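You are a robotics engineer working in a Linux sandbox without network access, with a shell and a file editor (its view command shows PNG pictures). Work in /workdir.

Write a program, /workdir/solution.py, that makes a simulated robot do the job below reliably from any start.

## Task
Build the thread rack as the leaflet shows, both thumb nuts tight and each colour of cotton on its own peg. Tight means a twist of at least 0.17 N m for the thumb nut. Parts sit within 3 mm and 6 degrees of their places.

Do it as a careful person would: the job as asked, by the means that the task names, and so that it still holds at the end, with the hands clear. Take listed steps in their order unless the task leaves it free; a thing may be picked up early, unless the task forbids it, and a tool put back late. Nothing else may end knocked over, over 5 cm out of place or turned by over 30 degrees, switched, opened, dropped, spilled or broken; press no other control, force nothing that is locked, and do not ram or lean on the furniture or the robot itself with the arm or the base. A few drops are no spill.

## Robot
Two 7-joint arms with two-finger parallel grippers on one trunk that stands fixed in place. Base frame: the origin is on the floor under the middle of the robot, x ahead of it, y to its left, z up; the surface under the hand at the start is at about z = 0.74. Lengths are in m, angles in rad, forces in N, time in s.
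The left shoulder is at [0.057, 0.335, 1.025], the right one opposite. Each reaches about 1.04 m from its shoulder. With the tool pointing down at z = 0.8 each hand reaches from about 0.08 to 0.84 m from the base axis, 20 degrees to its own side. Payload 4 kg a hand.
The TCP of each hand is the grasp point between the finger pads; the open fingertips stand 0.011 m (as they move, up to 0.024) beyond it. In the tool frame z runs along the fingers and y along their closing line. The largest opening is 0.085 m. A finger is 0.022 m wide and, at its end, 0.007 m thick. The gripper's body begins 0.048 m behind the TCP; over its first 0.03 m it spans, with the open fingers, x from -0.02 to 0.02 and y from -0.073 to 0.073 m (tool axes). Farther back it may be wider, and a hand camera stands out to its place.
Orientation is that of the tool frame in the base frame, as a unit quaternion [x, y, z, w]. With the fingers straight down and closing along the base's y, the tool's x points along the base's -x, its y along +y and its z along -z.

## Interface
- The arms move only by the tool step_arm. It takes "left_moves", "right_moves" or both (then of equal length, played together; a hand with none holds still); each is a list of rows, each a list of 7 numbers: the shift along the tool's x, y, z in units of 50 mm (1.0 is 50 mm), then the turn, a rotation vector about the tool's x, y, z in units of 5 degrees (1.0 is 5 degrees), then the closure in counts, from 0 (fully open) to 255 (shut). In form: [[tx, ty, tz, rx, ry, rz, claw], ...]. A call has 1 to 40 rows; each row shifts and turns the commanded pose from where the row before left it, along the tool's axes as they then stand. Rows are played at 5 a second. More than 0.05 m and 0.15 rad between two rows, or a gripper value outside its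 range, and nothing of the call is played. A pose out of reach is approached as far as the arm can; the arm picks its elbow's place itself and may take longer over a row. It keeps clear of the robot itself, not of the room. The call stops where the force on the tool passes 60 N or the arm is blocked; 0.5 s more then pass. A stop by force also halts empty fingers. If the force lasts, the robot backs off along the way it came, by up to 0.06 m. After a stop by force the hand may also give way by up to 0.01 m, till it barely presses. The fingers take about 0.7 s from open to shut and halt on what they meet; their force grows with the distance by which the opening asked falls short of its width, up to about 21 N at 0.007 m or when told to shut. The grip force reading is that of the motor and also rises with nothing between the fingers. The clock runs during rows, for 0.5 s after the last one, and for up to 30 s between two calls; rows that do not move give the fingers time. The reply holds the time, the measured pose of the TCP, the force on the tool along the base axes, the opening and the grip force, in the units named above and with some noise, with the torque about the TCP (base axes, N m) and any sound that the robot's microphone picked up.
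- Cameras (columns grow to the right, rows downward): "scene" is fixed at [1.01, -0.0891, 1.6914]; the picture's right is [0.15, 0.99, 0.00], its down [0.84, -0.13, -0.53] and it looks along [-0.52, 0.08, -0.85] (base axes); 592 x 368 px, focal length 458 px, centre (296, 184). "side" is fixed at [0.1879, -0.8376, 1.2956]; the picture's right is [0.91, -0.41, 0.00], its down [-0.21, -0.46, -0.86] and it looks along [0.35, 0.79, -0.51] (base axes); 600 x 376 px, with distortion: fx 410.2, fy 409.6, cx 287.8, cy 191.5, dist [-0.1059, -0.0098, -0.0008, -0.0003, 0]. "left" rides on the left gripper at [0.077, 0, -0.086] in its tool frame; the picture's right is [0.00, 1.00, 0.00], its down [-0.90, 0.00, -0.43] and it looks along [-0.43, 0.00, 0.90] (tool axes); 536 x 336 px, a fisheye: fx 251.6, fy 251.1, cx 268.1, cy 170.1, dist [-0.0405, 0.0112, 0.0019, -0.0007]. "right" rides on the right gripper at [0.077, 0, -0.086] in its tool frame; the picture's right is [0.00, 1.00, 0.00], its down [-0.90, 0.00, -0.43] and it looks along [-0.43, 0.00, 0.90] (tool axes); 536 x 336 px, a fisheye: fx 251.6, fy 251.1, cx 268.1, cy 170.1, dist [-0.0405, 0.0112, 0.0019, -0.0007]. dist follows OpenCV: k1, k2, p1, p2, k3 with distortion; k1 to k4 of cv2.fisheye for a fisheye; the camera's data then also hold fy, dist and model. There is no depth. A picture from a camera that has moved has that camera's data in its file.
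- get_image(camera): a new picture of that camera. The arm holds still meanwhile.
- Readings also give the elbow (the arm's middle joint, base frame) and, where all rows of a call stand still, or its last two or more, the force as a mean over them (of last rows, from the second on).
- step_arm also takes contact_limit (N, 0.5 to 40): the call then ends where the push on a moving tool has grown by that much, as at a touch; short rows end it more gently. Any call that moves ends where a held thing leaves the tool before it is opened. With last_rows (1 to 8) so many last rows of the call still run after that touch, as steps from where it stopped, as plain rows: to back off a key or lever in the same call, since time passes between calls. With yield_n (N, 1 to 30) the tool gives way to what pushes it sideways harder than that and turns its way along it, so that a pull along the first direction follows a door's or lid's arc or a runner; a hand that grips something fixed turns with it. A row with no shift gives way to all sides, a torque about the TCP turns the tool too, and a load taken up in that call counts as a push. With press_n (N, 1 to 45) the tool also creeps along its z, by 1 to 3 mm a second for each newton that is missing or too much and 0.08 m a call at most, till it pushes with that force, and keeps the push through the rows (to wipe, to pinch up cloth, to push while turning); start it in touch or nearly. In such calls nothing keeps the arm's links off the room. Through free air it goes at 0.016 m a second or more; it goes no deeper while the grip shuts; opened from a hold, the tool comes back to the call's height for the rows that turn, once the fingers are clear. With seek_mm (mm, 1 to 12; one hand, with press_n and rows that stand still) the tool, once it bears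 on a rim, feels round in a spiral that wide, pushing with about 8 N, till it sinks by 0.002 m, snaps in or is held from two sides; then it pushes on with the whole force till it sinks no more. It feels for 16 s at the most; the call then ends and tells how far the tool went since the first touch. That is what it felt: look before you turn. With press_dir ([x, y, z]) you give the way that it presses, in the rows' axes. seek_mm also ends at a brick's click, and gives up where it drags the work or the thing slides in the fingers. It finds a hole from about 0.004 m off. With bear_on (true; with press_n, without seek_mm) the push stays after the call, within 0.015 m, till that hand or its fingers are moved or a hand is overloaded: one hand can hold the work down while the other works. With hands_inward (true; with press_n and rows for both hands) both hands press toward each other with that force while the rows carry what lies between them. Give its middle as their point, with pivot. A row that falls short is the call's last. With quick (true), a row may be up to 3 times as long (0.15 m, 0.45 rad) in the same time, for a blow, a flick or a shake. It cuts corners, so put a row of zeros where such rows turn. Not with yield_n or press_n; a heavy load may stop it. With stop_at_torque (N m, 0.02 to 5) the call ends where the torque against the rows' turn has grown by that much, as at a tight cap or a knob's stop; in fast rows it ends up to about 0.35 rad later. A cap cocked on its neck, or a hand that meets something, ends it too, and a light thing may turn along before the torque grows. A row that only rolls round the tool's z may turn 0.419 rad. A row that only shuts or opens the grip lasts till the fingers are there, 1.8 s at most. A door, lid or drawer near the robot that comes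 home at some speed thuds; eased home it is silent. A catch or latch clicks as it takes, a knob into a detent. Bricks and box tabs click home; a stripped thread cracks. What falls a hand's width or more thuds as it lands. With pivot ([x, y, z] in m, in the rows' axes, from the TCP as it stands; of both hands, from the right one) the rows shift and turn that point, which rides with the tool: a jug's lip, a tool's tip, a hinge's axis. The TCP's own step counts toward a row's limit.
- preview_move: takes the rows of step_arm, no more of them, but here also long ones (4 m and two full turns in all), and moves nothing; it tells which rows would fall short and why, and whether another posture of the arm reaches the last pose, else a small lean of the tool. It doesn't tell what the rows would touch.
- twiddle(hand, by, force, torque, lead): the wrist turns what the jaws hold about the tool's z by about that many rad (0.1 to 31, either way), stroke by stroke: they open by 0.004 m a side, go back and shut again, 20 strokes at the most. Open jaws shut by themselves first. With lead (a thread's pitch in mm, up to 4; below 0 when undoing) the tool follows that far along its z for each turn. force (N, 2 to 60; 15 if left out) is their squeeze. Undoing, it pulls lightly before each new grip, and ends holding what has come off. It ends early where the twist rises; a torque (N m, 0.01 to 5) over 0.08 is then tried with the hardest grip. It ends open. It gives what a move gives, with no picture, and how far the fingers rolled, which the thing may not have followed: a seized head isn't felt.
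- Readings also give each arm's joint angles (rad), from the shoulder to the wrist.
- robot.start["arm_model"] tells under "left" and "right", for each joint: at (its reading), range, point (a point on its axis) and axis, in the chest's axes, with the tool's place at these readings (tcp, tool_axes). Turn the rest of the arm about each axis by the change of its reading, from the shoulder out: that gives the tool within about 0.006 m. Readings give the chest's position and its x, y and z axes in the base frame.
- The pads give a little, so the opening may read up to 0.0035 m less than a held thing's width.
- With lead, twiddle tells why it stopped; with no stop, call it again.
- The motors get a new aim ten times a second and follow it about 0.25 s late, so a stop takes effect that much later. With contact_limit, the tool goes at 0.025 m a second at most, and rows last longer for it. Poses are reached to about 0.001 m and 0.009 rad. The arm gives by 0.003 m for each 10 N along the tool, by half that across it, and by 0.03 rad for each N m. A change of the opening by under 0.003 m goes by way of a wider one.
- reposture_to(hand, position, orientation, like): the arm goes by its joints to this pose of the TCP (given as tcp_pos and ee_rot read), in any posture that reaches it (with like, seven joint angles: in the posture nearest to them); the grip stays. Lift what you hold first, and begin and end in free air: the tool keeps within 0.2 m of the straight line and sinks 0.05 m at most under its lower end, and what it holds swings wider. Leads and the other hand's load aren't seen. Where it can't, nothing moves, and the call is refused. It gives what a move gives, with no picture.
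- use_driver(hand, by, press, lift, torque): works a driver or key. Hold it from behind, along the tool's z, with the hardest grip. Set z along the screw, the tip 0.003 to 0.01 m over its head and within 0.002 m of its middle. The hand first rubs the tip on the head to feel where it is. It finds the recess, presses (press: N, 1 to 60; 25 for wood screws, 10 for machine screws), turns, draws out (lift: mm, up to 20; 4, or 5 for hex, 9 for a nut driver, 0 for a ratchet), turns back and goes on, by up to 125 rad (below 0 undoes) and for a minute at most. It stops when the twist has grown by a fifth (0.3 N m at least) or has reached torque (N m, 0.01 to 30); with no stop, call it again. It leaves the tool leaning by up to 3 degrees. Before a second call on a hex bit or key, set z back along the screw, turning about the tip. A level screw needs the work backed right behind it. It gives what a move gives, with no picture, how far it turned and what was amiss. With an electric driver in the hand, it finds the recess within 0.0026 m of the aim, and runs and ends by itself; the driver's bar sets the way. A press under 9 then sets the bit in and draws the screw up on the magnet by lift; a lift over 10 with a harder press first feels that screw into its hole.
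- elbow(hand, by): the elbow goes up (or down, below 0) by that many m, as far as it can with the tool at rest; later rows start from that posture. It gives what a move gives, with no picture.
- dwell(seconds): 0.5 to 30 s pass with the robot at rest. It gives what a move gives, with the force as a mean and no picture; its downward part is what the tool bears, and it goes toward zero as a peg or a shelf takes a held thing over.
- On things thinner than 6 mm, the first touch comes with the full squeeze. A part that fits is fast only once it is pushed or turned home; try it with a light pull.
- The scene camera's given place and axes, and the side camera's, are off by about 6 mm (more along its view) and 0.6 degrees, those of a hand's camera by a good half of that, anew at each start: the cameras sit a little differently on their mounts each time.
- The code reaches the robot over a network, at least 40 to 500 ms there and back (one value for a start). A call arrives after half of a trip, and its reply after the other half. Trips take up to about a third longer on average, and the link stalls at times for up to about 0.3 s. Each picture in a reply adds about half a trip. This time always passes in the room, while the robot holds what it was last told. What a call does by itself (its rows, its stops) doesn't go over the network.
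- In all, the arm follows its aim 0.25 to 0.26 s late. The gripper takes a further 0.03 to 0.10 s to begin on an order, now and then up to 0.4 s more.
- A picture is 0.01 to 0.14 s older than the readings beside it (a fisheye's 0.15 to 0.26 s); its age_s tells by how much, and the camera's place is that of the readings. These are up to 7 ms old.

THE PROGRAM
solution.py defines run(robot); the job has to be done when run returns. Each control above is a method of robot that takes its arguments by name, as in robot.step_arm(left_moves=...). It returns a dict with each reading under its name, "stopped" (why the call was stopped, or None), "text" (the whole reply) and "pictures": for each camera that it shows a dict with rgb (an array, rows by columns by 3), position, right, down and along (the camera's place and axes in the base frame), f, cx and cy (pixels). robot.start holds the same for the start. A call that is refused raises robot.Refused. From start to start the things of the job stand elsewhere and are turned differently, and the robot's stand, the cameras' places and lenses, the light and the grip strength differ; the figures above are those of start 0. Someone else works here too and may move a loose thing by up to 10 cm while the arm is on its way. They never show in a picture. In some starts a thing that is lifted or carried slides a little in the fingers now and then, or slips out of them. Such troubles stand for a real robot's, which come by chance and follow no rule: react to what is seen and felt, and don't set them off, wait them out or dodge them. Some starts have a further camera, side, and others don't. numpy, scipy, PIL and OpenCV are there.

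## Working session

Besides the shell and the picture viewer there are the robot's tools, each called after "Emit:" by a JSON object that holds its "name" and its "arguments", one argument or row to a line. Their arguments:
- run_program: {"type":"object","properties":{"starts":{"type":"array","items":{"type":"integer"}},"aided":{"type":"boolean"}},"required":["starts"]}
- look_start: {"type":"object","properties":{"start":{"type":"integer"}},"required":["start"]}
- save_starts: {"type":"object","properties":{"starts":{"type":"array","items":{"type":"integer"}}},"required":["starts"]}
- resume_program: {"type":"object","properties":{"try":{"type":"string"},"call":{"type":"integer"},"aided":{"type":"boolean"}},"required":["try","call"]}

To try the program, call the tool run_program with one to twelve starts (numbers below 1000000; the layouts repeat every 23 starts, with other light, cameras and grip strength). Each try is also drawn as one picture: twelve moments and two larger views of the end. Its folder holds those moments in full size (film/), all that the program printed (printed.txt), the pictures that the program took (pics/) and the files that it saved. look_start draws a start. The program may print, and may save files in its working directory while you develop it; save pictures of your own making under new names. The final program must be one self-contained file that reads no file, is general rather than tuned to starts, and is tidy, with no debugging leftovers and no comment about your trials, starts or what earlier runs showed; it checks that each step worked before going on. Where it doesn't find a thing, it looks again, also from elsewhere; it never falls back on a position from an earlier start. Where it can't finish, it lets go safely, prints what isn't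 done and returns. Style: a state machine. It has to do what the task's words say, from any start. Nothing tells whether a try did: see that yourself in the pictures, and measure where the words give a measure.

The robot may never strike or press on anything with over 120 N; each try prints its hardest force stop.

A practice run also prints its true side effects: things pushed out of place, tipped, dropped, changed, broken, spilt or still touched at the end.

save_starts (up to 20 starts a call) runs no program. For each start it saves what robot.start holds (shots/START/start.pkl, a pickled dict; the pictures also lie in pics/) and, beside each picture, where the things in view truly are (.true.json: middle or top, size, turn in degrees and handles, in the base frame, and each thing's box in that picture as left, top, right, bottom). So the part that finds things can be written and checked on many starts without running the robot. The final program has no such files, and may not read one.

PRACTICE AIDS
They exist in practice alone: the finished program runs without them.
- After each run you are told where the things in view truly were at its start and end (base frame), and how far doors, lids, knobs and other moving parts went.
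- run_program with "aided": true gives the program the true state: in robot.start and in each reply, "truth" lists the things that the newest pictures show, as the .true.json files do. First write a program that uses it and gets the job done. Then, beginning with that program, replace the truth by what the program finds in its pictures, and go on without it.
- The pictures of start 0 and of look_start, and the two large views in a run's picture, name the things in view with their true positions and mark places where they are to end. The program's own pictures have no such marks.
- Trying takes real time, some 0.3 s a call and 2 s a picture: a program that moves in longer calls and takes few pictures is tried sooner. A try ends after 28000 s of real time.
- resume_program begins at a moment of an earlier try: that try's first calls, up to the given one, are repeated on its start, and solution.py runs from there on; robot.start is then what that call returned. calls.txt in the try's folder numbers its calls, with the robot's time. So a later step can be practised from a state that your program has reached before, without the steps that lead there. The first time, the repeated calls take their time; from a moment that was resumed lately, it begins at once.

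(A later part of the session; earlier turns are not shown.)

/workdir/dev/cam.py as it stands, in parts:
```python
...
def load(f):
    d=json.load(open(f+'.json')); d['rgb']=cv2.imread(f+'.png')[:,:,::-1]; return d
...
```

```bash
cd /workdir; cat src/70_handling.py
```

```text
# ---------------------------------------------------------------- handling

TOUCH = 2.5


class Lost(Trouble):
    """A thing is not where it was thought to be."""

    def __init__(self, thing, why="is not where it was"):
        super().__init__(f"the {thing} {why}")
        self.thing = thing


STILL = leeway((1, 1, 1e-3), (1e-5, 1e-5, 0.015))


def confirm(thing, views, others):
    """Whether a loose thing is still about where it was; if so, its pose is brought up to date."""
    others = [other for other in others if other is not thing]
    still = fit(Thing(thing.shape, thing.pose), views, others, STILL, (3, 2))
    moved = fit(Thing(thing.shape, thing.pose), views, others, LEVEL)
    seen = moved if moved.score > still.score + 0.06 else still
    note("confirm", thing, still.score, moved.score, seen.seen, deviation(thing.pose, seen.pose, shape=thing.shape))  # DBG
    thing.seen = seen.seen
    if seen.score >= 0.28:
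        thing.pose = seen.pose
    return seen.score >= 0.28


def clear_of(hand, grasp, thing):
    """The lowest pose over the grasp at which the open hand is well clear of the thing."""
    poses = np.concatenate([hand.raised(backed_off(grasp)[None], lift) for lift in LIFTS[:8]])
    gaps, _ = hand.clearance(poses, hand.own_body(), Solids(thing.solids))
    return poses[np.argmax(np.where(np.isfinite(hand.strain(poses)), np.minimum(gaps, 0.012), -1))]


def approach(hand, grasp, jaws, thing):
    """Takes the open hand to just over the thing."""
    hand.other.park()
    if hand.is_twisted:
        hand.start_afresh()
    hand.rig.attempt, hand.claw = [(hand, grasp)], claw_for(jaws[1])
    hand.go(clear_of(hand, grasp, thing))


def reach_down(hand, grasp):
    """Lowers the open fingers round a thing; False if they meet something."""
    if not hand.is_at(backed_off(grasp), 8 * MM, 0.1):
        hand.go(backed_off(grasp))
    stopped = hand.follow([backed_off(grasp, 0.85 * HOVER), grasp], 5 * MM, contact_limit=4)
    note("down", stopped, deviation(grasp, hand.pose, grasp), hand.force)  # DBG
    for allowed in (1.5 * MM, 2.5 * MM):
        if not stopped and not hand.is_at(grasp, allowed, 10 * allowed):
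            hand.aim = between(hand.aim, hand.pose, 0.5)
            stopped = hand.follow([grasp], MM, contact_limit=4)
            note("  homed", deviation(grasp, hand.pose, grasp), hand.force)  # DBG
    return hand.is_at(grasp, 3 * MM)


def let_go(hand, jaws):
    """Opens the fingers and draws them back."""
    hand.set_opening(jaws[1])
    hand.load = None
    hand.follow([backed_off(hand.aim)], 8 * MM)


def is_gripping(hand, jaws):
    return -4 * MM < hand.opening - jaws[0] < 2 * MM


def take(move):
    """Takes up the thing; False if it has shifted so that the grasp must be chosen anew."""
    hand, thing, rig = move.hand, move.thing, move.hand.rig
    grip = inverse(thing.pose) @ move.grasp
    approach(hand, move.grasp, move.jaws, thing)
    if not confirm(thing, [hand.look()], rig.things):
        raise Lost(thing)
    grasp = thing.pose @ grip
    if gap(grasp, move.grasp)[0] > 4 * MM or gap(grasp, move.grasp)[1] > 0.15:
        return False
    reached = reach_down(hand, grasp)
    if reached:
        hand.shut()
    note("shut", hand.opening / MM, hand.force)  # DBG
    if not reached or not is_gripping(hand, move.jaws):
        let_go(hand, move.jaws)
        raise Lost(thing, "could not be grasped")
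    stray = inverse(hand.pose) @ grasp
    hold = frame(stray[:3, 3] * [1, 0, 1]) @ turn(rotation_vector(stray) * Y) @ inverse(grip)
    hand.load = Load(thing, move.jaws, hold, hand.pose[2, :3])
    rig.things.remove(thing)
    stopped = hand.follow([shifted(hand.aim, HOVER * Z)], 6 * MM)
    if stopped not in (None, SHORT) or not is_gripping(hand, move.jaws):
        raise Trouble(f"the {thing} did not come up")
    hand.look()
    return True


def attitude_for(hand, goal):
    """Which of the load's like attitudes at the goal suits the hand best, as it is held."""
    load = hand.load
    options = Options(hand, load.thing, goal, load.grips)
    if not len(agree(options)[0]):
        return None
    return inverse(goal) @ options.best(0) @ load.hold


def lower(hand, target, marks):
    """Lowers the load through marks (height over the target, length of a row) till it touches; returns its height."""
    heights, steps = np.array(marks).T
    stopped = hand.follow([shifted(target, height * Z) for height in heights], steps, contact_limit=TOUCH)
    note("lower", stopped and stopped[:30], deviation(target, hand.pose), hand.force, hand.reading("torque") * 100)  # DBG
    if not is_gripping(hand, hand.load.jaws):
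        raise Trouble(f"the {hand.load.thing} has left the fingers")
    return hand.pose[2, 3] - target[2, 3]


def release(hand):
    """Leaves the load where it is, and returns a view of it from above."""
    thing, jaws, grasp = hand.load.thing, hand.load.jaws, hand.pose
    thing.pose = grasp @ hand.load.hold
    hand.rig.things.append(thing)
    let_go(hand, jaws)
    clear = clear_of(hand, grasp, thing)
    if not hand.is_at(clear, 8 * MM, 0.1):
        hand.go(clear)
    return hand.look()


def nearest_rest(hand):
    """The nearest resting place at which the hand can leave its load, or else the place that it came from."""
    load = hand.load
    places = resting_places(hand.rig, load.thing)
    places = places[np.argsort(np.linalg.norm(places[:, :3, 3] - hand.pose[:3, 3], axis=1))[:900:3]]
    cost = ease(hand, load.thing, places, load.grips) + 5 * np.linalg.norm(places[:, :3, 3] - hand.pose[:3, 3], axis=1)
    return next((place for place in places[np.argsort(cost)[:40]] if attitude_for(hand, place) is not None), load.origin)


def set_down(hand, place):
    """Sets the load down at a resting place."""
    thing, attitude = hand.load.thing, attitude_for(hand, place)
    pose = place if attitude is None else place @ attitude
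    hand.rig.attempt = [(hand, pose @ inverse(hand.load.hold))]
    hand.go(hand.raised((pose @ inverse(hand.load.hold))[None], 0.04)[0])
    hand.look()
    lower(hand, pose @ inverse(hand.load.hold), [(0.03, 4 * MM), (4 * MM, 4 * MM), (-8 * MM, MM)])
    view = release(hand)
    thing.pose = pose
    if not confirm(thing, [view], hand.rig.things):
        raise Lost(thing)


# ---------------------------------------------------------------- the rack

# How far a part may sit from where it was last seen: millimetres and radians in its own axes.
PLAY = {SIDE: ((0.5, 0.5, 0.03), (0.0003, 0.008, 0.004)), RAIL: ((1, 0.7, 0.05), (0.002, 0.0005, 0.006)),
        BAR: ((1.5, 0.7, 0.05), (0.002, 0.0005, 0.006)), REEL: ((1, 1, 0.2), (0.02, 0.02, 0.01)),
        NUT: ((1, 1, 0.05), (0.01, 0.01, 0.01))}
SEATING = ((2, 2, 4), (0.04, 0.04, 0.02))


class Rack:
    """The steps of the leaflet, and the parts that stand so far."""

    def __init__(self, rig):
        self.rig, self.steps, self.views = rig, leaflet_steps(), []

    @property
    def base(self):
        return self.steps[0].part

    def remember(self, step):
        step.seat = inverse(self.base.pose) @ step.part.pose

    def refit(self, step):
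        """Fits a part anew, starting from where it was last remembered, so that errors do not add up."""
        part = step.part
        riders = [other.part for other in self.steps if other.part and other.below == (step,)]
        change = self.base.pose @ step.seat @ inverse(part.pose)
        for thing in (part, *riders):
            thing.pose = change @ thing.pose
        before = part.pose  # DBG
        fit(part, self.views, self.rig.things, leeway(*PLAY[step.shape], part.pose, part.centre), (3, 2), riders)
        note("  refit", step.name, part.score, part.seen, deviation(before, part.pose, before), "off", step.misses(part.pose).ravel() / MM)  # DBG

    def locate(self, views, step):
        """Finds the rack as a whole in the views, and then the parts that this step rests on."""
        self.views = views
        base, *riders = parts = [other.part for other in self.steps if other.part]
        before = [part.pose for part in parts]
        fit(base, views, self.rig.things, leeway((3, 3, 1e-3), (1e-5, 1e-5, 0.02)), riders=riders)
        note("locate", base.score, base.seen, deviation(before[0], base.pose, shape=BASE))  # DBG
        if base.score < 0.28:
            for part, pose in zip(parts, before):
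                part.pose = pose
            raise Lost(base)
        for below in step.below:
            if below.part is not base:
                self.refit(below)

    def sits(self, step, least):
        """Whether the newest views show the step's part in its place, with at least this score."""
        part = step.part
        self.refit(step)
        astray = fit(Thing(part.shape, part.pose), self.views, [other for other in self.rig.things if other is not part],
                     leeway(*SEATING, part.pose, part.centre))
        note("  astray", astray.score, step.misses(astray.pose).ravel() / MM)  # DBG
        if astray.score > part.score + 0.06 and not step.is_met_by(astray.pose):
            return False
        if part.score < least or not (step.is_met_by(part.pose) or step.is_met_by(astray.pose)):
            return False
        self.remember(step)
        return True

    def accept(self, step, thing, views, least):
        """Counts the thing as part of the rack if the views show it in its place; a nut may still stand high."""
        self.locate(views, step)
        before, step.part = thing.pose, thing
        thing.pose = step.goal @ frame((step.shape is NUT) * np.clip(step.misses(before)[0, 2], 0, NUT_TRAVEL) * Z)
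        self.remember(step)
        thing.placed = self.sits(step, least)
        if not thing.placed:
            step.part, thing.pose = None, before
        return thing.placed

    def review(self, views):
        """Brings every part's pose up to date; returns the steps whose parts are plainly out of place."""
        self.locate(views, self.steps[0])
        return [step for step in self.steps[1:] if step.part and not self.sits(step, 0.28) and step.part.seen > 80]

    def stands_high(self, step):
        """Whether the newest views show the step's nut well above its seat."""
        others = [other for other in self.rig.things if other is not step.part]
        low, high = (fit(Thing(NUT, shifted(step.part.pose, height * Z)), self.views, others, LEVEL, (3, 2))
                     for height in (0, 0.8 * NUT_TRAVEL))
        note("  high", step.name, low.score, high.score, low.seen)  # DBG
        return high.score > low.score + 0.08


class Fitting:
    """Feels a load into its place, end by end, with light pecks where the opening is likeliest to be."""

    OVER, STROKE, CAUGHT, PECKS = 3 * MM, 9 * MM, 2.5 * MM, 12
    GRID = np.stack(np.meshgrid(*[np.arange(-4, 4.1, 0.25)] * 2, indexing="ij"), axis=-1)

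    def __init__(self, rack, hand, step):
        self.rack, self.hand, self.step, self.joint = rack, hand, step, JOINTS[step.shape]
        self.attitude, self.depth = attitude_for(hand, step.goal), self.joint.depth * MM
        if self.attitude is None:
            raise Trouble(f"the {step.name} cannot go into its place as it is held")
        hand.rig.attempt = [(hand, step.goal @ self.attitude @ inverse(hand.load.hold))]
        near_camera = (self.attitude @ inverse(hand.load.hold) @ frame(0.01 * X))[:3, 3]
        self.order = np.argsort(np.linalg.norm(self.joint.ends * MM - near_camera, axis=1))
        self.ends = self.joint.ends[self.order] * MM
        self.along = unit(self.ends[-1] - self.ends[0])
        spread = np.sum(self.GRID ** 2, axis=-1)
        self.beliefs = [np.exp(-spread / 1.3) + 0.05 * np.exp(-spread / 6) for _ in self.ends]

    def tool_pose(self, offsets):
        """The tool's pose at which the ends stand so far from their places."""
        ends = self.ends + offsets
        tilted = frame(ends[0]) @ turn(np.cross(self.along, unit(ends[-1] - ends[0]))) @ frame(-self.ends[0])
        return self.step.goal @ tilted @ self.attitude @ inverse(self.hand.load.hold)

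    def at_heights(self, offsets, heights):
        return self.tool_pose(np.c_[offsets[:, :2], np.broadcast_to(heights, len(offsets))])

    def look(self):
        """Where the ends stand, by a new picture."""
        hand = self.hand
        if not is_gripping(hand, hand.load.jaws):
            raise Trouble(f"the {hand.load.thing} has left the fingers")
        self.rack.locate([*self.rack.views[-1:], hand.look()], self.step)
        return self.step.misses(hand.load.thing.pose)[self.order]

    def hover(self):
        """Brings the load to just over its place, the first end lowest."""
        hand, level, self.rack.views = self.hand, 0 * self.ends, []
        heights = self.depth + self.STROKE * np.arange(len(self.ends))
        hand.go(hand.raised(self.at_heights(level, heights)[None], 0.03)[0])
        self.look()
        hand.follow([self.at_heights(level, heights + 8 * MM)], 5 * MM, contact_limit=TOUCH)
        return self.look()

    def peck(self, end, offsets):
        """Tries to get this end in, while the ends before it stay in; returns where they all stand then."""
        hand, window, belief = self.hand, np.array(self.joint.windows[end]), self.beliefs[end]
        inset = self.joint.insets[end] * MM * self.along * (1 if end == 0 else -1)
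        chance = ndimage.gaussian_filter(belief, 0.6 * window / 0.25, mode="constant")
        aims = offsets.copy()
        aims[end:] = inset + np.r_[self.GRID.reshape(-1, 2)[chance.argmax()], 0] * MM
        aims += ((aims[end] - aims) @ self.along)[:, None] * self.along
        over = self.depth + self.OVER + self.STROKE * np.maximum(np.arange(len(aims)) - end, -1)
        hand.follow([self.at_heights(offsets, over), self.at_heights(aims, over)], 2 * MM, contact_limit=10)
        stopped = hand.follow([self.at_heights(aims, over - self.STROKE * (np.arange(len(aims)) >= end))], 0.8 * MM,
                              contact_limit=5 if len(aims) == 1 else 3)
        offsets = self.look()
        note("PECK", self.step.name, end, aims[end, :2] / MM, "->", offsets.ravel() / MM, "stop" if stopped else "free", hand.force)  # DBG
        if self.outside(offsets)[end]:
            belief *= 1 - 0.9 * np.exp(-np.sum(((self.GRID - (offsets[end] - inset)[:2] / MM) / window) ** 2, axis=-1) ** 2)
        return offsets

    def outside(self, offsets):
        """Which ends are not in: one that is barely below its rim counts only if it is near its place."""
        sunk, astray = self.depth - offsets[:, 2], np.abs(offsets[:, :2]) / MM > np.array(self.joint.windows[:len(offsets)]) + 1.2
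        return (sunk < self.CAUGHT) | (sunk < 1.7 * self.CAUGHT) & astray.any(axis=1)

    def push(self, offsets):
        """Pushes the load straight down to its seat; returns where its ends stand then."""
        self.hand.follow([self.at_heights(offsets, height) for height in (min(offsets[:, 2].min(), 3 * MM), -1.5 * MM)],
                         np.array([3 * MM, MM]), contact_limit=8)
        offsets = self.look()
        note("HOME", self.step.name, offsets.ravel() / MM, self.hand.force)  # DBG
        return offsets

    def feel_thread(self, offsets):
        """Lowers a nut till it rests on the start of its thread."""
        self.hand.follow([self.at_heights(offsets, MM)], 0.8 * MM, contact_limit=4)
        height = self.step.misses(self.hand.pose @ self.hand.load.hold)[0, 2]
        note("THREAD", height / MM, self.hand.force)  # DBG
        if height < 3 * MM:
            raise Trouble(f"the {self.step.name} is not on its stud")

    def run(self):
        offsets, pushes = self.hover(), 0
        for _ in range(self.PECKS * len(self.ends)):
            if self.outside(offsets).any():
                offsets = self.peck(np.argmax(self.outside(offsets)), offsets)
            elif self.step.shape is NUT:
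                return self.feel_thread(offsets)
            elif offsets[:, 2].max() > (2 + pushes) * MM:
                offsets, pushes = self.push(offsets), pushes + 1
            else:
                return None
        raise Trouble(f"the {self.step.name} did not go into its place")


# ---------------------------------------------------------------- screwing

NUT_JAWS, THREAD = np.array([26, 35]) * MM, 1 * MM
SNUG, FIRM, TIGHT = 0.15, 0.2, 0.27


@dataclass
class Stroke:
    """A clockwise turn of a hand round the stud: its grip on the nut, and the angles that it passes."""
    cost: float
    hand: Hand
    step: Step
    grip: np.ndarray
    angles: np.ndarray

    def poses(self, angles):
        """The tool's poses at these angles, going down with the thread."""
        centre = self.step.part.pose[:3, 3]
        return [level_frame(centre + THREAD * (angle - self.angles[0]) / (2 * np.pi) * Z, angle) @ self.grip for angle in angles]

    def sink(self, by):
        """Notes that the nut has gone down its thread, at most to its seat."""
        nut = self.step.part
        nut.pose = shifted(nut.pose, -min(by, self.step.misses(nut.pose)[0, 2]) * Z)

    def reached(self):
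        """The angle at which the hand stands."""
        middle = self.angles.mean()
        return middle + wrapped(yaw_of(self.hand.pose @ inverse(self.grip)) - middle)

    @property
    def brisk(self):
        """How fast the hand may turn: fastest where only its wrist rolls."""
        return dict(turning=0.38, quick=True) if tilt_of(self.grip) > 3.1 else {}

    def turn_nut(self, opening, torque, angles, **pace):
        """Grips the nut and turns it; returns the angle turned, and whether the torque ended the stroke."""
        hand = self.hand
        hand.claw = claw_for(opening)
        stopped = hand.follow(self.poses(angles[1:]), rest=0, wait=1, stop_at_torque=torque, **pace)
        note("turned", torque, stopped and stopped[:90], hand.opening / MM, hand.force, hand.reading("torque") * 100, np.degrees(self.angles[0] - self.reached()), hand.rig.reply.get("sound"))  # DBG
        if not is_gripping(hand, NUT_JAWS) or stopped and "torque" not in stopped:
            raise Trouble(f"the {self.step.name} could not be turned: {stopped or 'it is not between the fingers'}")
        return self.angles[0] - self.reached(), bool(stopped)

    def twists(self):
        """Turns the nut on in short steps with the hardest grip, and yields the twist that stays after each."""
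        hand = self.hand
        while True:
            self.swing_back()
            hand.shut()
            for angle in np.arange(self.angles[0], self.angles[-1], -0.1)[1:]:
                if hand.follow(self.poses([angle]), turning=0.04, rest=0) or not is_gripping(hand, NUT_JAWS):
                    raise Trouble(f"the fingers lost the {self.step.name}")
                note("TWIST", hand.reading("torque")[2], np.degrees(self.angles[0] - self.reached()), hand.opening / MM, hand.force, hand.reading("grip_force"))  # DBG
                yield hand.reading("torque")[2]

    def swing_back(self):
        hand = self.hand
        hand.claw = claw_for(NUT_JAWS[1])
        angles = np.linspace(self.reached(), self.angles[0], len(self.angles))
        if hand.follow(self.poses(angles), wait=1, **self.brisk):
            raise Trouble(f"the {hand.name} hand could not swing back")


def strokes_of(hand, step):
    """For each slant of the tool, the longest strokes that the hand can make round the step's stud."""
    grips = grips_of(NUT)
    grips = grips[grips.jaws[:, 1] > NUT_JAWS[1] - MM]
    slants = np.round(np.degrees(np.arctan2(grips.poses[:, 0, 2], -grips.poses[:, 2, 2])))
    grips = grips[np.concatenate([np.flatnonzero(slants == slant)[np.argsort(grips.costs[slants == slant])[:3]]
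                                  for slant in np.unique(slants[np.abs(slants) < 80])])]
    options = Options(hand, step.part, frame(step.goal[:3, 3]), grips)
    options.weigh(*np.nonzero(~options.exact), whole=True)
    for grip, hold, poses, costs in zip(grips.poses, grips.costs, options.poses, options.cost):
        rolls = hand.posture(poses)[2]
        for first in np.flatnonzero(np.isfinite(costs)):
            turns = (first - np.arange(NUT.turns)) % NUT.turns
            smooth = np.isfinite(costs[turns[1:]]) & (np.abs(np.diff(rolls[turns])) < 0.6)
            for count in range(2, 2 + int(np.cumprod(smooth).sum())):
                angles = (first - np.arange(count)) * 2 * np.pi / NUT.turns
                yield Stroke(hold + costs[turns[:count]].max() + 10 / np.ptp(angles), hand, step, grip, angles)
```

```bash
cd /workdir; cat src/80_job.py
```

```text
# ---------------------------------------------------------------- the job

KIT = {SIDE: 2, RAIL: 3, BAR: 1, REEL: 12, NUT: 2}
LOOKOUTS = ((0.6, 0.36), (0.1, 0.56), (-0.3, 0.62), (-0.7, 0.45), (0.0, 0.36))
PATIENCE = 8


class Job:
    """The state machine: each state is a method that returns the next state, or None at the end."""

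    def __init__(self, robot):
        self.rig = Rig(robot)
        self.rack = Rack(self.rig)
        self.step, self.move, self.stroke = self.rack.steps[0], None, None
        self.views, self.sought, self.amiss = [], None, []

    def run(self, state=None):
        state = state or self.unfold
        while state:
            self.snapshot(state)  # DBG
            try:
                state = state()
            except Trouble as trouble:
                state = self.recovery(trouble)

    # getting to know the table

    def unfold(self):
        """Brings both arms up and out to the sides, elbows up."""
        for hand in self.rig.hands:
            hand.follow(hand.raised(hand.aim[None], 1.15 - hand.aim[2, 3]))
        for hand in self.rig.hands:
            hand.reposture(hand.berth)
        return self.look_round

    def look_round(self):
        """Finds the large things from high up."""
        rig, again = self.rig, self.step.failures
        rig.floor = TABLE + 0.25
        for hand in rig.hands:
            for bearing, distance in LOOKOUTS:
                hand.go(hand.stance((bearing + 0.15 * np.sin(2 * again)) * np.sign(hand.shoulder[1]), distance, 1.16, 0.5))
                self.views.append(hand.look())
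            hand.park()
        rig.things = find_layout(self.views)
        if not rig.all(BASE) or len(rig.all(BOARD)) < 2 and again < 2:
            raise Trouble("the base and the kit's boards were not all found")
        self.step.part = rig.all(BASE)[0]
        self.step.part.placed, self.sought = True, self.step.part
        rig.floor = TABLE + (0.04 if len(rig.all(SIDE)) == 2 else 0.15)
        return self.survey

    def tour(self, points, distance=0.27):
        """Views of the points, each by the hand that it suits; views of the same point differ."""
        views = []
        owners = [min(self.rig.hands, key=lambda hand: hand.handicap(point) + 0.3 * (not hand.other.is_parked)) for point in points]
        for hand in sorted(self.rig.hands, key=lambda hand: hand.is_parked):
            views += self.visit(hand, [point for point, owner in zip(points, owners) if owner is hand], distance)
        return views

    def visit(self, hand, points, distance):
        """Views of the points by one hand; a point that it cannot get at is left out."""
        views, earlier = [], []
        for point in points:
            hand.other.park()
            pose = hand.outlook(point, distance, [pose for seen, pose in earlier if np.allclose(seen, point)])
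            if pose is not None:
                earlier.append((point, pose))
                try:
                    hand.go(pose)
                except Blocked as blocked:
                    note("visit", blocked)  # DBG
                    continue
                views.append(hand.look())
        return views

    def survey(self):
        """Calibrates the cameras on the base and the boards, and finds all the parts."""
        rig = self.rig
        corners = np.vstack([apply(thing.pose, thing.shape.corners) for thing in rig.all(BASE, BOARD)])
        points, views = raster(area_round(corners, 0), 0.15), []
        owners = [min(rig.hands, key=lambda hand: hand.handicap(point)) for point in points]
        for hand in rig.hands[::-1]:
            views += self.visit(hand, [self.step.part.centre] * 6 + [point for point, owner in zip(points, owners) if owner is hand], 0.27)
        adjust(rig.all(BASE, BOARD, SIDE), self.views + views, rig.things)
        balance(views, rig.things)
        mark_slots(rig.things)
        rig.things += find_pins(views, rig.things)
        rig.area = area_round(corners, 0.11)
        self.take_stock(views, rig.area)
        self.views = views
        return self.look_closer

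    def look_closer(self):
        """Looks again at the doubtful parts, and all over the table if any are missing."""
        rig = self.rig
        doubtful = [thing for thing in rig.all(RAIL, BAR, REEL, NUT) if is_doubtful(thing, self.views)]
        points = [thing.centre for thing in doubtful for _ in range(2)] + list(self.all_over() if self.missing() else [])
        if points:
            views = self.views + self.lookout(points)
            rig.things = [thing for thing in rig.things if thing not in doubtful]
            for reel in rig.all(REEL):
                reel.colour = ""
            self.take_stock(views, Solid(rig.area.pose, rig.area.half + 0.03), doubtful)
        rig.ground = Delaunay(np.vstack([apply(thing.pose, thing.shape.middle + 0.9 * (thing.shape.corners - thing.shape.middle))
                                         for thing in rig.things if thing.shape is not LEAFLET])[:, :2])
        rig.floor, self.views, self.step.done = TABLE, [], True
        return self.choose

    def all_over(self):
        """Points that cover the table, other ones each time."""
        area = self.rig.area
        return raster(Solid(area.pose, area.half - 0.06), 0.17) + 0.04 * heading(2.4 * self.step.failures)

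    def missing(self):
        held = [hand.load.thing.shape for hand in self.rig.hands if hand.load]
        counts = {shape: count - len(self.rig.all(shape)) - held.count(shape) for shape, count in KIT.items()}
        return {shape: count for shape, count in counts.items() if count}

    def take_stock(self, views, area, guesses=(), doubtful=True):
        """Strikes off the loose parts that the views no longer show, and finds the missing ones in the area."""
        rig, sweep = self.rig, Sweep(views, area)
        for thing in rig.all(*KIT):
            near = [view for view in views_on(thing.centre, views, 4) if np.linalg.norm(view.pose[:3, 3] - thing.centre) < 0.35]
            if not thing.placed and len(near) > 1 and not confirm(thing, near, rig.things) and thing.seen > 60:
                rig.things.remove(thing)
        for shape, count in self.missing().items():
            found = find(shape, count, sweep, rig.things, [guess for guess in guesses if guess.shape is shape], doubtful)
            rig.things += found
            note("found", shape.name, count, [(round(t.score, 2), (t.centre / MM).astype(int).tolist(), int(np.degrees(tilt_of(t.pose)))) for t in found])  # DBG
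        named = {reel.colour for reel in rig.all(REEL)}
        name_colours([reel for reel in rig.all(REEL) if not reel.colour], [name for name in COTTONS if name not in named],
                     views, rig.things)

    def lookout(self, points):
        """Views of the points, taken from high enough to clear a side whose place is not known."""
        self.rig.floor = TABLE + 0.17 * (SIDE in self.missing() or self.sought.shape is SIDE)
        try:
            return self.tour(points)
        finally:
            self.rig.floor = TABLE

    def search_near(self):
        """Looks for a thing round the place where it was last seen."""
        rig, sought = self.rig, self.sought
        centre = np.r_[sought.centre[:2], TABLE + 0.02]
        around = [centre + 0.07 * heading(self.step.failures + 2 * np.pi * index / 5) for index in range(5)]
        self.views = self.lookout([sought.centre] * 2 + around)
        rig.things = [thing for thing in rig.things if thing is not sought]
        self.take_stock(self.views, Solid(frame(centre), np.array([0.2, 0.2, 0.1])), round_about(sought), doubtful=False)
        return self.search_all if self.missing() else self.choose

    def search_all(self):
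        """Looks for what is missing all over the table."""
        area = self.rig.area
        self.take_stock(self.views + self.lookout(self.all_over()), Solid(area.pose, area.half + 0.1), round_about(self.sought))
        self.views = []
        return self.choose

    def search_base(self):
        """Finds the rack again after it has been moved."""
        rig, base = self.rig, self.rack.base
        riders = [thing for thing in rig.things if thing.placed and thing is not base]
        others = [thing for thing in rig.things if not thing.placed]
        rig.floor = TABLE + 0.16
        views = self.tour([base.centre] * 4, 0.4)
        rig.floor = TABLE
        sweep = Sweep(views, Solid(frame(base.centre), np.array([0.3, 0.3, 0.1])), 3 * MM)
        trials = [Thing(BASE, base.pose), *sweep.propose(BASE, RESTS[BASE][0], 5)]
        found = best_of([fit(trial, views, others, LEVEL) for trial in trials], 1, [], 0.3)
        if not found:
            raise Lost(base)
        change = found[0].pose @ inverse(base.pose)
        for part in (base, *riders):
            part.pose = change @ part.pose
        return self.place if self.move and self.move.hand.load else self.choose

    # building

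    def choose(self):
        """Takes the first step of the leaflet that is not done."""
        if self.step.done:
            self.rig.shunned = []
        self.step = next((step for step in self.rack.steps if not step.done), self.rack.steps[-1])
        if self.step.inspect_first or self.step.done:
            return self.inspect
        return self.start_screwing if self.step.part else self.plan

    def inspect(self):
        """Looks the rack over from several sides, and takes up again a step whose part is out of place."""
        steps = self.rack.steps
        points = [apply(side.goal, np.array([0, y, z]) * MM) for side in steps[1:3]
                  for y, z in ((STUD_Y, POST_TOP), (STUD_Y, POST_TOP), STEPS[1])]
        self.amiss = self.rack.review(self.tour(points, 0.24))
        for step in self.amiss[::-1]:
            if step.shape is not NUT and not any(other.part and step in other.below for other in steps):
                thing, self.step = step.part, step
                step.done, step.part, thing.placed = False, None, False
                raise Lost(thing, "is out of place")
        for step in steps[-2:]:
            if step.done and self.rack.stands_high(step):
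                step.done, self.step = False, step
                raise Trouble(f"the {step.name} stands too high")
        self.step.inspect_first = False
        return self.finish if self.step.done else self.choose

    def plan(self):
        step = self.step
        things = [thing for thing in self.rig.all(step.shape) if not thing.placed and thing.colour == step.colour]
        if not things:
            raise Missing(f"no {step.name} is in sight")
        alike = [other for other in self.rack.steps if (other.shape, other.colour) == (step.shape, step.colour)]
        self.move = plan(self.rig, things, [other.goal for other in alike if not other.part])
        if self.move is None:
            raise Missing(f"no way was found to carry the {step.name}")
        note("plan", step.name, self.move.hand.name, self.move.cost, "pitch", np.degrees(np.pi - tilt_of(self.move.grasp)), "grip", (inverse(self.move.thing.pose) @ self.move.grasp)[:3, 3] / MM, "from", self.move.thing.centre / MM, "stop", None if self.move.stop is None else self.move.stop[:3, 3] / MM)  # DBG
        return self.pick

    def pick(self):
        if not take(self.move):
            return self.plan
        return self.place if self.move.stop is None else self.stop_over

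    def stop_over(self):
        """Sets the part down so that it can be taken in a better hold."""
        set_down(self.move.hand, self.move.stop)
        self.step.failures += 0.5
        return self.plan

    def place(self):
        Fitting(self.rack, self.move.hand, self.step).run()
        return self.check

    def check(self):
        """Lets go of the part and sees that it sits in its place."""
        rack, step, thing = self.rack, self.step, self.move.thing
        if not (rack.accept(step, thing, [release(self.move.hand)], 0.45)
                or rack.accept(step, thing, self.tour([thing.centre] * 3), 0.33)):
            raise Lost(thing, "does not sit in its place")
        step.done = step.shape is not NUT
        return self.choose

    def start_screwing(self):
        """Chooses how to turn the nut, and takes the open fingers down round it."""
        step = self.step
        stroke = cheapest(stroke for hand in self.rig.hands for stroke in strokes_of(hand, step))
        if stroke is None:
            raise Trouble(f"no hand can turn the {step.name}")
        hand, first = stroke.hand, stroke.angles[:1]
        note("stroke", hand.name, stroke.cost, np.degrees(stroke.angles[[0, -1]]), "pitch", np.degrees(np.pi - tilt_of(stroke.grip)), stroke.grip[:3, 3] / MM)  # DBG
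        approach(hand, stroke.poses(first)[0], NUT_JAWS, step.part)
        self.rack.locate([hand.look()], step)
        self.stroke = stroke
        if not reach_down(hand, stroke.poses(first)[0]):
            raise Trouble(f"the fingers did not get round the {step.name}")
        return self.run_down

    def run_down(self):
        """Runs the nut down the free part of its thread with a light grip."""
        stroke, resisted_before = self.stroke, False
        while self.step.misses(self.step.part.pose)[0, 2] > 0.3 * MM:
            angle, resisted = stroke.turn_nut(NUT_JAWS[0] - 4 * MM, SNUG, stroke.angles, **stroke.brisk)
            stroke.sink(THREAD * max(angle, 0.5) / (2 * np.pi))
            stroke.swing_back()
            if resisted and resisted_before:
                break
            resisted_before = resisted
        return self.tighten

    def tighten(self):
        """Turns the nut slowly with a firm grip, till it resists a fresh grip from the start."""
        stroke, turned, resisted_before = self.stroke, 0.0, False
        stroke.sink(NUT_TRAVEL)
        self.rack.remember(self.step)
        while turned < 10 * np.pi:
            angle, resisted = stroke.turn_nut(0, FIRM, stroke.angles[:10], turning=0.07)
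            if resisted and resisted_before and angle < 0.7:
                return self.wrench
            stroke.swing_back()
            turned, resisted_before = turned + max(angle, 1), resisted
        raise Trouble(f"the {self.step.name} turns without getting tight")

    def wrench(self):
        """Gives the nut its last twist, by steps that end without the recoil of a torque stop."""
        twists = []
        for twist in itertools.islice(self.stroke.twists(), 12):
            twists.append(twist)
            if twist > TIGHT:
                break
        if max(twists) < FIRM and np.mean(twists[-6:]) < FIRM / 2:
            raise Trouble(f"the {self.step.name} is not tight yet")
        self.step.done = True
        return self.leave_nut

    def leave_nut(self):
        stroke, self.stroke = self.stroke, None
        let_go(stroke.hand, NUT_JAWS)
        return self.choose

    # troubles, and the end

    def recovery(self, trouble):
        """The state that deals with a trouble."""
        print(f"{self.step.name}: {trouble}")
        note("TROUBLE", trouble)  # DBG
        rig, hand = self.rig, self.move and self.move.hand
        rig.shunned, rig.attempt = rig.shunned + rig.attempt, []
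        self.step.failures += 1
        if self.step.failures > PATIENCE:
            return self.finish
        if not self.rack.steps[0].done:
            return self.look_round
        if self.stroke:
            return self.leave_nut
        if hand and hand.load and not is_gripping(hand, hand.load.jaws):
            return self.mind_load
        if isinstance(trouble, Lost) and trouble.thing.shape is BASE:
            return self.search_base
        if hand and hand.load:
            return self.unload
        if isinstance(trouble, Lost):
            self.sought = trouble.thing
            return self.search_near
        return self.search_all if isinstance(trouble, Missing) else self.choose

    def mind_load(self):
        """Finds out whether the load has fallen out of the fingers or has only twisted in them."""
        hand = self.move.hand
        hand.shut()
        if hand.opening > 1.5 * MM:
            hand.load.jaws = hand.opening + np.array([0, 10 * MM])
            return self.unload
        self.sought, hand.load = hand.load.below(hand.pose), None
        return self.search_near

    def unload(self):
        """Sets down the part that could not be placed, so that it can be taken anew."""
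        set_down(self.move.hand, nearest_rest(self.move.hand))
        return self.choose

    def finish(self):
        """Lets go, takes the hands clear and tells how the job stands."""
        for hand in sorted(self.rig.hands, key=lambda hand: hand.is_parked):
            try:
                if self.stroke:
                    self.leave_nut()
                if hand.load and hand.opening > 1.5 * MM:
                    self.unload()
            except Trouble as trouble:
                print(trouble)
            try:
                hand.park()
            except Trouble as trouble:
                print(trouble)
        left = [step.name for step in self.rack.steps if not step.done or step in self.amiss]
        print("Not done, or not in place: " + ", ".join(left) if left else "The rack is built and both thumb nuts are tight.")
        return None


def run(robot):
    Job(robot).run()
```

```bash
cd /workdir/dev; cat ed.py rp.py cl.py | head -70; python3 rp.py 020_start34 | cut -c1-330 | head -14; python3 rp.py 020_start62 | cut -c1-330 | head -12; python3 rp.py 020_start27 | cut -c1-330 | head; sed -n 1,60p ../src/30_vision.py
```

```text
def sub(f,a,b,n=1):
    f='/workdir/src/'+[x for x in __import__('os').listdir('/workdir/src') if x.startswith(f)][0]
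    s=open(f).read(); assert s.count(a)>=1,(f,a); open(f,'w').write(s.replace(a,b) if n==0 else s.replace(a,b,n))
def between(f,a,b,new):
    """replaces from the start of a up to (not including) b"""
    f='/workdir/src/'+[x for x in __import__('os').listdir('/workdir/src') if x.startswith(f)][0]
    s=open(f).read(); i=s.index(a); j=len(s) if b is None else s.index(b,i+1); open(f,'w').write(s[:i]+new+s[j:])
import sys,glob,numpy as np
from cl import calls
for d in sorted(glob.glob('/workdir/runs/%s*'%sys.argv[1])):
    run=d.split('/')[-1]; last={}; n=0
    for i,(nm,kw,r,dt) in calls(run,0,5000):
        if nm=='reposture_to':
            h=kw['hand']; q=np.round(last.get(h+'_joint angles',[0]),1)
            if i>5 or q[-2]<0 or 'refused' in r:
                n+=1
                if n<4: print(run,i,h,'from',q.tolist(),np.round(last[h+'_tcp_pos'],2).tolist(),'to',np.round(kw['position'],2).tolist(),np.round(kw['like'],1).tolist(),'REFUSED' if 'refused' in r else (np.round(r[h+'_joint angles'],1).tolist(),round(r['time_s']-last['time_s'],1)))
        if nm!='get_image' and 'refused' not in r: last=r
# cl.py RUN a b : calls a..b of a log, briefly
import sys,pickle,glob,numpy as np
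def calls(run,a,b):
    with open(glob.glob('/workdir/runs/%s/log.pkl'%run)[0],'rb') as f:
        for i in range(b+1):
            try: x=pickle.load(f)
            except EOFError: return
            if i>=a: yield i,x
if __name__=='__main__':
  for i,(n,kw,r,dt) in calls(sys.argv[1],int(sys.argv[2]),int(sys.argv[3])):
    if n=='get_image': print(i,'pic',kw['camera']); continue
    h=kw.get('hand') or ('left' if 'left_moves' in kw else 'right'); rows=kw.get(h+'_moves',[])
    if 'refused' in r: print(i,n,r); continue
    print(i,n,h,len(rows),{k:v for k,v in kw.items() if 'moves' not in k and k not in('hand','like','position','orientation')},'t',r['time_s'],np.round(r[h+'_tcp_pos'],4).tolist(),'F',r[h+'_force'],'o',r[h+'_opening'],'q',np.round(r[h+'_joint angles'],2).tolist(),(r['stopped'] or '')[:110], '|'+' / '.join(l for l in r['text'].split('\n') if not l.startswith(('left_','right_','chest','time','left joints','right joints')))[:250] if '-t' in sys.argv else '')
020_start34 215 right from [-2.3, 0.5, -1.6, 1.4, -2.6, -1.8, 2.6] [0.14, -0.68, 1.15] to [0.14, -0.68, 1.15] [-1.4, 0.1, -0.0, 1.4, -0.0, 1.6, 0.0] REFUSED
020_start34 217 right from [-2.3, 0.5, -1.6, 1.4, -2.6, -1.8, 2.6] [0.14, -0.68, 1.16] to [0.14, -0.68, 1.15] [-1.4, 0.1, -0.0, 1.4, -0.0, 1.6, 0.0] REFUSED
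020_start34 219 right from [-2.3, 0.5, -1.6, 1.4, -2.6, -1.8, 2.6] [0.14, -0.68, 1.16] to [0.14, -0.68, 1.15] [-1.4, 0.1, -0.0, 1.4, -0.0, 1.6, 0.0] REFUSED
020_start62 381 right from [-2.3, 0.7, -1.9, 1.4, -2.4, -1.9, 2.4] [0.14, -0.68, 1.15] to [0.14, -0.68, 1.15] [-1.4, 0.1, -0.0, 1.4, 0.0, 1.6, 0.0] REFUSED
020_start62 383 right from [-2.2, 0.7, -1.9, 1.4, -2.4, -1.9, 2.4] [0.14, -0.68, 1.15] to [0.14, -0.68, 1.15] [-1.4, 0.1, -0.0, 1.4, 0.0, 1.6, 0.0] REFUSED
020_start62 385 right from [-2.2, 0.7, -1.9, 1.4, -2.4, -1.9, 2.4] [0.14, -0.68, 1.15] to [0.14, -0.68, 1.15] [-1.4, 0.1, -0.0, 1.4, 0.0, 1.6, 0.0] REFUSED
020_start27 1077 right from [1.0, 1.3, 2.3, 1.4, 1.6, -1.9, -3.1] [0.6, -0.15, 1.04] to [0.14, -0.68, 1.15] [-1.4, 0.1, 0.0, 1.4, 0.0, 1.6, 0.0] ([-1.3, 0.1, 0.1, 1.4, -0.0, 1.6, 0.0], 14.4)

# ---------------------------------------------------------------- pictures

MOUNT = frame_zx((0.077, 0, -0.086), (-0.43, 0, 0.9028), Y)


class Camera:
    """A hand camera; its mount and the colour that it gives to the boards are learnt from its pictures."""

    def __init__(self):
        self.mount, self.board = MOUNT, None


class View:
    """One picture of a hand camera."""

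    def __init__(self, picture, camera, opening):
        left, _, right = np.linalg.svd(np.array([picture["right"], picture["down"], picture["along"]]).T)
        self.tool = frame(picture["position"], left @ right) @ inverse(MOUNT)
        self.camera, self.rgb = camera, np.ascontiguousarray(picture["rgb"], np.uint8)
        self.focal = np.array([picture["f"], picture.get("fy", picture["f"])])
        self.centre = np.array([picture["cx"], picture["cy"]])
        self.lens = [*picture["dist"][::-1], 1.0]
        self.fingers, self.load = Solids(finger_solids(opening) + PALM), Solids([])

    @property
    def pose(self):
        return self.tool @ self.camera.mount

    def project(self, points):
        pose = self.pose
        local = (points - pose[:3, 3]) @ pose[:3, :3]
        radius = np.hypot(local[..., 0], local[..., 1]) + 1e-12
        angle = np.minimum(np.arctan2(radius, local[..., 2]), 1.5)
        scale = angle * np.polyval(self.lens, angle ** 2) / radius
        return local[..., :2] * scale[..., None] * self.focal + self.centre

    def free(self):
        """The pixels inside the lens's circle that the hand and its load leave free."""
        (height, width), stride = self.rgb.shape[:2], 4
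        pixels = np.stack(np.meshgrid(np.arange(0, width, stride), np.arange(0, height, stride)), -1) + stride / 2
        plane = ((pixels - self.centre) / self.focal).reshape(-1, 2)
        bent = np.linalg.norm(plane, axis=1)
        angles = np.linspace(0, 1.5, 60)
        angle = np.interp(bent, angles * np.polyval(self.lens, angles ** 2), angles)
        far = apply(self.camera.mount, np.c_[unit(plane) * np.sin(angle)[:, None], np.cos(angle)])
        eye = self.camera.mount[:3, 3]
        free = (bent * self.focal[0] < width / 2 - 8) & ~self.fingers.hide(eye, far, 4 * MM)
        free &= ~self.load.hide(eye, far, 2 * MM)
        return cv2.resize(free.reshape(pixels.shape[:2]).astype(np.uint8), (width, height),
                          interpolation=cv2.INTER_NEAREST)

    def sample(self, pixels, image=None):
        image = self.rgb if image is None else image
        return cv2.remap(image, pixels.astype(np.float32), None, cv2.INTER_LINEAR)

    def frames(self, pixels, margin=5):
        """Whether the pixels lie inside the picture and the lens's circle."""
        height, width = self.rgb.shape[:2]
```

```bash
cd /workdir/dev; python3 cl.py 020_start34 203 216 -t | cut -c1-420; python3 cl.py 020_start62 312 330 | cut -c1-260; python3 - <<'E'
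import pickle
s=pickle.load(open('s0.pkl','rb'))
print(s['arm_model']['right']['range'])
E
```

```text
203 step_arm left 13 {} t 391.4 [0.503, -0.0099, 1.0129] F [-0.1, -0.3, 0.0] o 0.0232 q [-0.27, 0.72, -1.12, 1.53, 0.21, 0.86, -0.7]  |
204 pic left
205 step_arm left 10 {} t 394.3 [0.5449, -0.1255, 0.9341] F [0.0, -0.2, 0.1] o 0.0232 q [0.3, 0.92, -0.95, 1.16, 0.76, 1.08, -0.13]  |
206 pic left
207 step_arm left 7 {} t 396.8 [0.601, 0.0787, 1.0368] F [0.7, 0.1, 1.2] o 0.0232 q [-0.08, 0.66, -0.95, 1.27, 0.62, 1.18, -0.32]  |
208 pic left
209 step_arm left 10 {} t 399.7 [0.5971, 0.1454, 1.0131] F [0.5, 0.5, -0.5] o 0.0232 q [-0.54, 0.61, -0.99, 1.6, 0.13, 0.72, -0.84]  |
210 pic left
211 step_arm left 10 {} t 402.7 [0.6682, 0.021, 0.9311] F [0.4, 0.4, 0.2] o 0.0232 q [0.12, 0.9, -0.78, 1.1, 0.7, 1.07, -0.34]  |
212 pic left
213 step_arm left 24 {} t 410.9 [0.1396, 0.6807, 1.1505] F [0.5, -0.6, 0.5] o 0.0232 q [-1.74, 0.13, -0.47, 1.4, 0.06, 1.63, -0.07]  |
214 step_arm right 2 {} t 412.0 [0.1422, -0.6803, 1.1532] F [-0.2, 0.2, -0.3] o 0.0323 q [-2.31, 0.48, -1.6, 1.38, -2.65, -1.76, 2.6]  |
215 reposture_to {'refused': 'it found no way there; nothing moved'}
216 step_arm right 2 {} t 414.9 [0.1421, -0.6803, 1.1554] F [0.2, -0.2, -0.2] o 0.0323 q [-2.31, 0.48, -1.6, 1.37, -2.65, -1.76, 2.6]  |
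312 step_arm right 6 {'contact_limit': 8} t 651.6 [0.6435, 0.1939, 0.8439] F [-2.8, -2.5, 0.6] o 0.01 q [0.28, 1.39, -1.45, 1.03, -1.55, -1.1, 2.63]  
313 pic right
314 step_arm right 1 {} t 653.5 [0.6446, 0.194, 0.8425] F [0.3, 0.1, 0.0] o 0.024 q [0.28, 1.39, -1.45, 1.03, -1.54, -1.09, 2.64]  
315 step_arm right 7 {} t 655.8 [0.6432, 0.1943, 0.8826] F [-0.2, -0.4, -0.3] o 0.024 q [0.29, 1.33, -1.47, 1.0, -1.59, -1.14, 2.67]  
316 pic right
317 step_arm right 19 {} t 659.9 [0.7075, 0.1445, 1.0132] F [-0.1, 0.1, -0.5] o 0.024 q [0.25, 1.25, -1.71, 0.8, -1.54, -1.31, 3.06]  
318 elbow right 0 {'by': 0.2} t 661.1 [0.708, 0.1434, 1.0136] F [0.0, -0.8, -1.3] o 0.024 q [0.24, 1.24, -1.68, 0.8, -1.57, -1.3, 3.06]  
319 step_arm right 8 {} t 662.2 [0.7092, 0.1426, 1.0133] F [0.4, -0.2, 0.4] o 0.024 q [0.24, 1.26, -1.72, 0.81, -1.52, -1.31, 3.06]  
320 step_arm right 6 {} t 663.3 [0.7086, 0.1415, 1.0201] F [-0.3, -0.1, 0.7] o 0.024 q [0.25, 1.26, -1.77, 0.8, -1.48, -1.34, 3.07]  
321 step_arm right 8 {} t 664.4 [0.7103, 0.1387, 1.0205] F [-0.5, -0.2, 0.5] o 0.024 q [0.24, 1.26, -1.77, 0.81, -1.48, -1.34, 3.06]  
322 elbow right 0 {'by': 0.2} t 665.8 [0.7107, 0.1385, 1.0206] F [0.2, 0.3, 0.4] o 0.024 q [0.23, 1.22, -1.66, 0.81, -1.58, -1.28, 3.06]  
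323 step_arm right 8 {} t 666.8 [0.7133, 0.1356, 1.0202] F [1.0, 0.2, 1.1] o 0.024 q [0.23, 1.22, -1.66, 0.81, -1.59, -1.28, 3.07]  
324 step_arm right 11 {} t 670.7 [0.9197, -0.1765, 1.0125] F [0.4, 0.7, -0.4] o 0.024 q [-0.13, 1.25, -1.46, 0.89, -1.21, -1.06, 2.22]  
325 pic right
326 step_arm right 5 {} t 673.9 [0.8407, -0.2022, 1.0103] F [-0.4, -0.1, 0.2] o 0.024 q [0.01, 1.19, -1.33, 0.97, -1.13, -1.5, 1.66]  
327 pic right
328 step_arm right 5 {} t 676.4 [0.8112, -0.3443, 1.0431] F [0.2, 0.8, 0.5] o 0.024 q [-0.28, 1.12, -1.53, 0.89, -1.4, -1.56, 2.03]  
329 pic right
330 step_arm right 5 {} t 678.8 [0.6983, -0.2345, 1.0436] F [0.4, -0.5, -0.2] o 0.024 q [-0.23, 1.03, -1.57, 1.28, -1.48, -1.72, 1.62]  Traceback (most recent call last):
  File "<stdin>", line 3, in <module>
TypeError: tuple indices must be integers or slices, not str
```

```bash
cd /workdir; grep -n -E "refit (left|right) side|locate" runs/020_start33/notes.txt | awk 'NR%6==0' | cut -c1-200 | head -50; tail -75 runs/020_start33/notes.txt | cut -c1-200 | head -16
```

```text
56: 230.1 c137 p60 locate 0.74 484 [ 0.1  0.3 -0.   0.  -0.   0. ]
74: 252.8 c153 p66 locate 0.73 464 [ 0.1 -0.2 -0.   0.  -0.  -0. ]
98: 288.0 c177 p73 locate 0.66 585 [ 0.  -0.1 -0.  -0.   0.  -0. ]
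112: 312.5 c195 p81   refit right side 0.73 787 [-0.3 -0.2  0.   0.   0.2  0.2] off [-0.1  0.4  0.  -0.6  0.4  0. ]
130: 329.6 c207 p85   refit right side 0.70 161 [ 0.1 -0.1  0.  -0.   0.4 -0.2] off [-0.3  0.4  0.  -0.2  0.4  0. ]
139: 338.0 c213 p87   refit right side 0.67 106 [ 0.2 -0.1  0.  -0.   0.3 -0.2] off [-0.2  0.4  0.  -0.1  0.4  0. ]
149: 344.5 c218 p89   refit right side 0.62 54 [ 0.3 -0.2  0.   0.   0.3 -0. ] off [ 0.1  0.3  0.  -0.2  0.3  0. ]
169: 363.6 c231 p93   refit right side 0.67 174 [ 0.5 -0.4 -0.   0.  -0.  -0.2] off [0.  0.1 0.  0.2 0.1 0. ]
178: 372.1 c237 p95   refit right side 0.66 115 [ 0.5 -0.3  0.   0.  -0.2 -0.1] off [0.2 0.1 0.  0.2 0.1 0. ]
188: 378.1 c242 p97   refit right side 0.67 81 [ 0.5 -0.5  0.   0.  -0.3 -0. ] off [ 0.3 -0.   0.  -0.1 -0.   0. ]
207: 395.0 c254 p101   refit right side 0.62 79 [ 0.2 -0.4 -0.   0.  -0.1  0.1] off [ 0.1  0.1  0.  -0.5  0.1  0. ]
216: 403.3 c260 p103   refit right side 0.68 83 [ 0.3 -0.4 -0.   0.  -0.1  0. ] off [ 0.1  0.  -0.  -0.3  0.   0. ]
226: 409.4 c265 p105   refit right side 0.58 48 [ 0.3 -0.5 -0.   0.  -0.1 -0. ] off [ 0.2 -0.1 -0.  -0.2 -0.1  0. ]
267: 457.3 c295 p115 locate 0.78 509 [-0.5  0.7 -0.   0.  -0.   0.1]
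299: 491.3 c318 p123 locate 0.79 520 [ 0.4  0.2  0.  -0.  -0.  -0.1]
330: 527.4 c340 p131 locate 0.72 990 [ 0.  -0.1  0.   0.  -0.   0. ]
361: 562.6 c363 p139 locate 0.66 1512 [ 0.1 -0.1  0.   0.  -0.  -0. ]
393: 596.4 c385 p147 locate 0.59 1573 [ 0.  -0.1  0.   0.  -0.  -0. ]
425: 631.4 c409 p155 locate 0.62 1909 [ 0.  -0.1  0.   0.   0.   0. ]
458: 667.3 c432 p163 locate 0.63 2079 [ 0.  -0.3 -0.   0.   0.   0. ]
490: 703.1 c455 p171 locate 0.62 1669 [ 0.2 -0.2  0.   0.   0.   0. ]
522: 740.0 c479 p179 locate 0.58 1783 [-0.2 -0.1  0.   0.   0.  -0. ]
554: 773.1 c501 p187 locate 0.54 1682 [-0.  0.  0.  0.  0. -0.]
586: 807.9 c524 p195 locate 0.50 906 [ 0.2 -0.5  0.   0.   0.  -0.2]
639: 847.0 c546 p204   refit right side 0.43 18 [ 0.1  0.2 -0.  -0.   0.1  0. ] off [-0.9 -0.   0.  -1.9 -0.   0. ]
647: 854.7 c551 p206   refit right side 0.45 30 [ 0.2  0.2 -0.  -0.   0.   0.1] off [-0.8  0.   0.  -2.   0.   0. ]
657: 861.2 c556 p208   refit right side 0.50 44 [ 0.1  0.3 -0.  -0.   0.2  0.1] off [-0.9  0.1  0.  -2.   0.1  0. ]
678: 892.5 c571 p213 locate 0.69 1506 [ 0. -0. -0.  0. -0. -0.]
693: 911.2 c581 p216 locate 0.65 1676 [-0.4  0.3  0.  -0.   0.  -0.1]
730:1041.8 c625 p221 locate 0.63 1997 [-0.   0.1 -0.   0.  -0.   0. ]
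746:1059.8 c635 p224 locate 0.66 813 [ 0.4 -0.7 -0.  -0.   0.   0.1]
1052.1 c632 p223 locate 0.63 1264 [ 0.  -0.  -0.   0.  -0.  -0.1]
1052.1 c632 p223   refit right side 0.57 84 [-1.1  0.2  0.   0.   0.9 -0.1] off [-2.4 -0.1  0.  -2.9 -0.1  0. ]
1052.1 c632 p223   refit right thumb nut 0.46 42 [ 0.   0.2  0.  -0.1 -0.1  0. ] off [0.  0.2 5.4]
1052.1 c632 p223   astray 0.47 [0.2 0.  5.4]
1052.1 c632 p223 == choose right thumb nut cpu 81
1052.1 c632 p223 == start_screwing right thumb nut cpu 81
1052.1 c632 p223 stroke right 5.12 [300.  30.] pitch 0.00 [ 0.   0.  30.2]
1059.8 c635 p224 locate 0.66 813 [ 0.4 -0.7 -0.  -0.   0.   0.1]
1059.8 c635 p224   refit right side 0.57 88 [ 0.1  0.1  0.   0.   0.5 -0. ] off [-1.  -0.1  0.  -1.8 -0.1  0. ]
1062.6 c636 p224 down None [ 0.2 -0.2  0.4  0.1  0.1 -0. ] [ 0.5 -0.9 -0.8]
1062.6 c636 p224 == run_down right thumb nut cpu 81
1067.6 c637 p224 turned 0.15 None 24.60 [-0.5  0.6  0.7] [-2. -3.  3.] 269.96 None
1077.9 c639 p224 turned 0.15 None 24.40 [-0.2  0.1  0.7] [-5.  3. -2.] 270.07 None
1088.3 c641 p224 turned 0.15 None 24.40 [-1.6  0.4 -0.8] [ 8.  1. -2.] 270.43 None
1098.7 c643 p224 turned 0.15 None 24.00 [-0.9 -0.3  1. ] [-1. -1.  5.] 270.18 None
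1108.9 c645 p224 turned 0.15 None 24.00 [-0.8  0.5  2.3] [ 1.  0. -1.] 269.96 None
```

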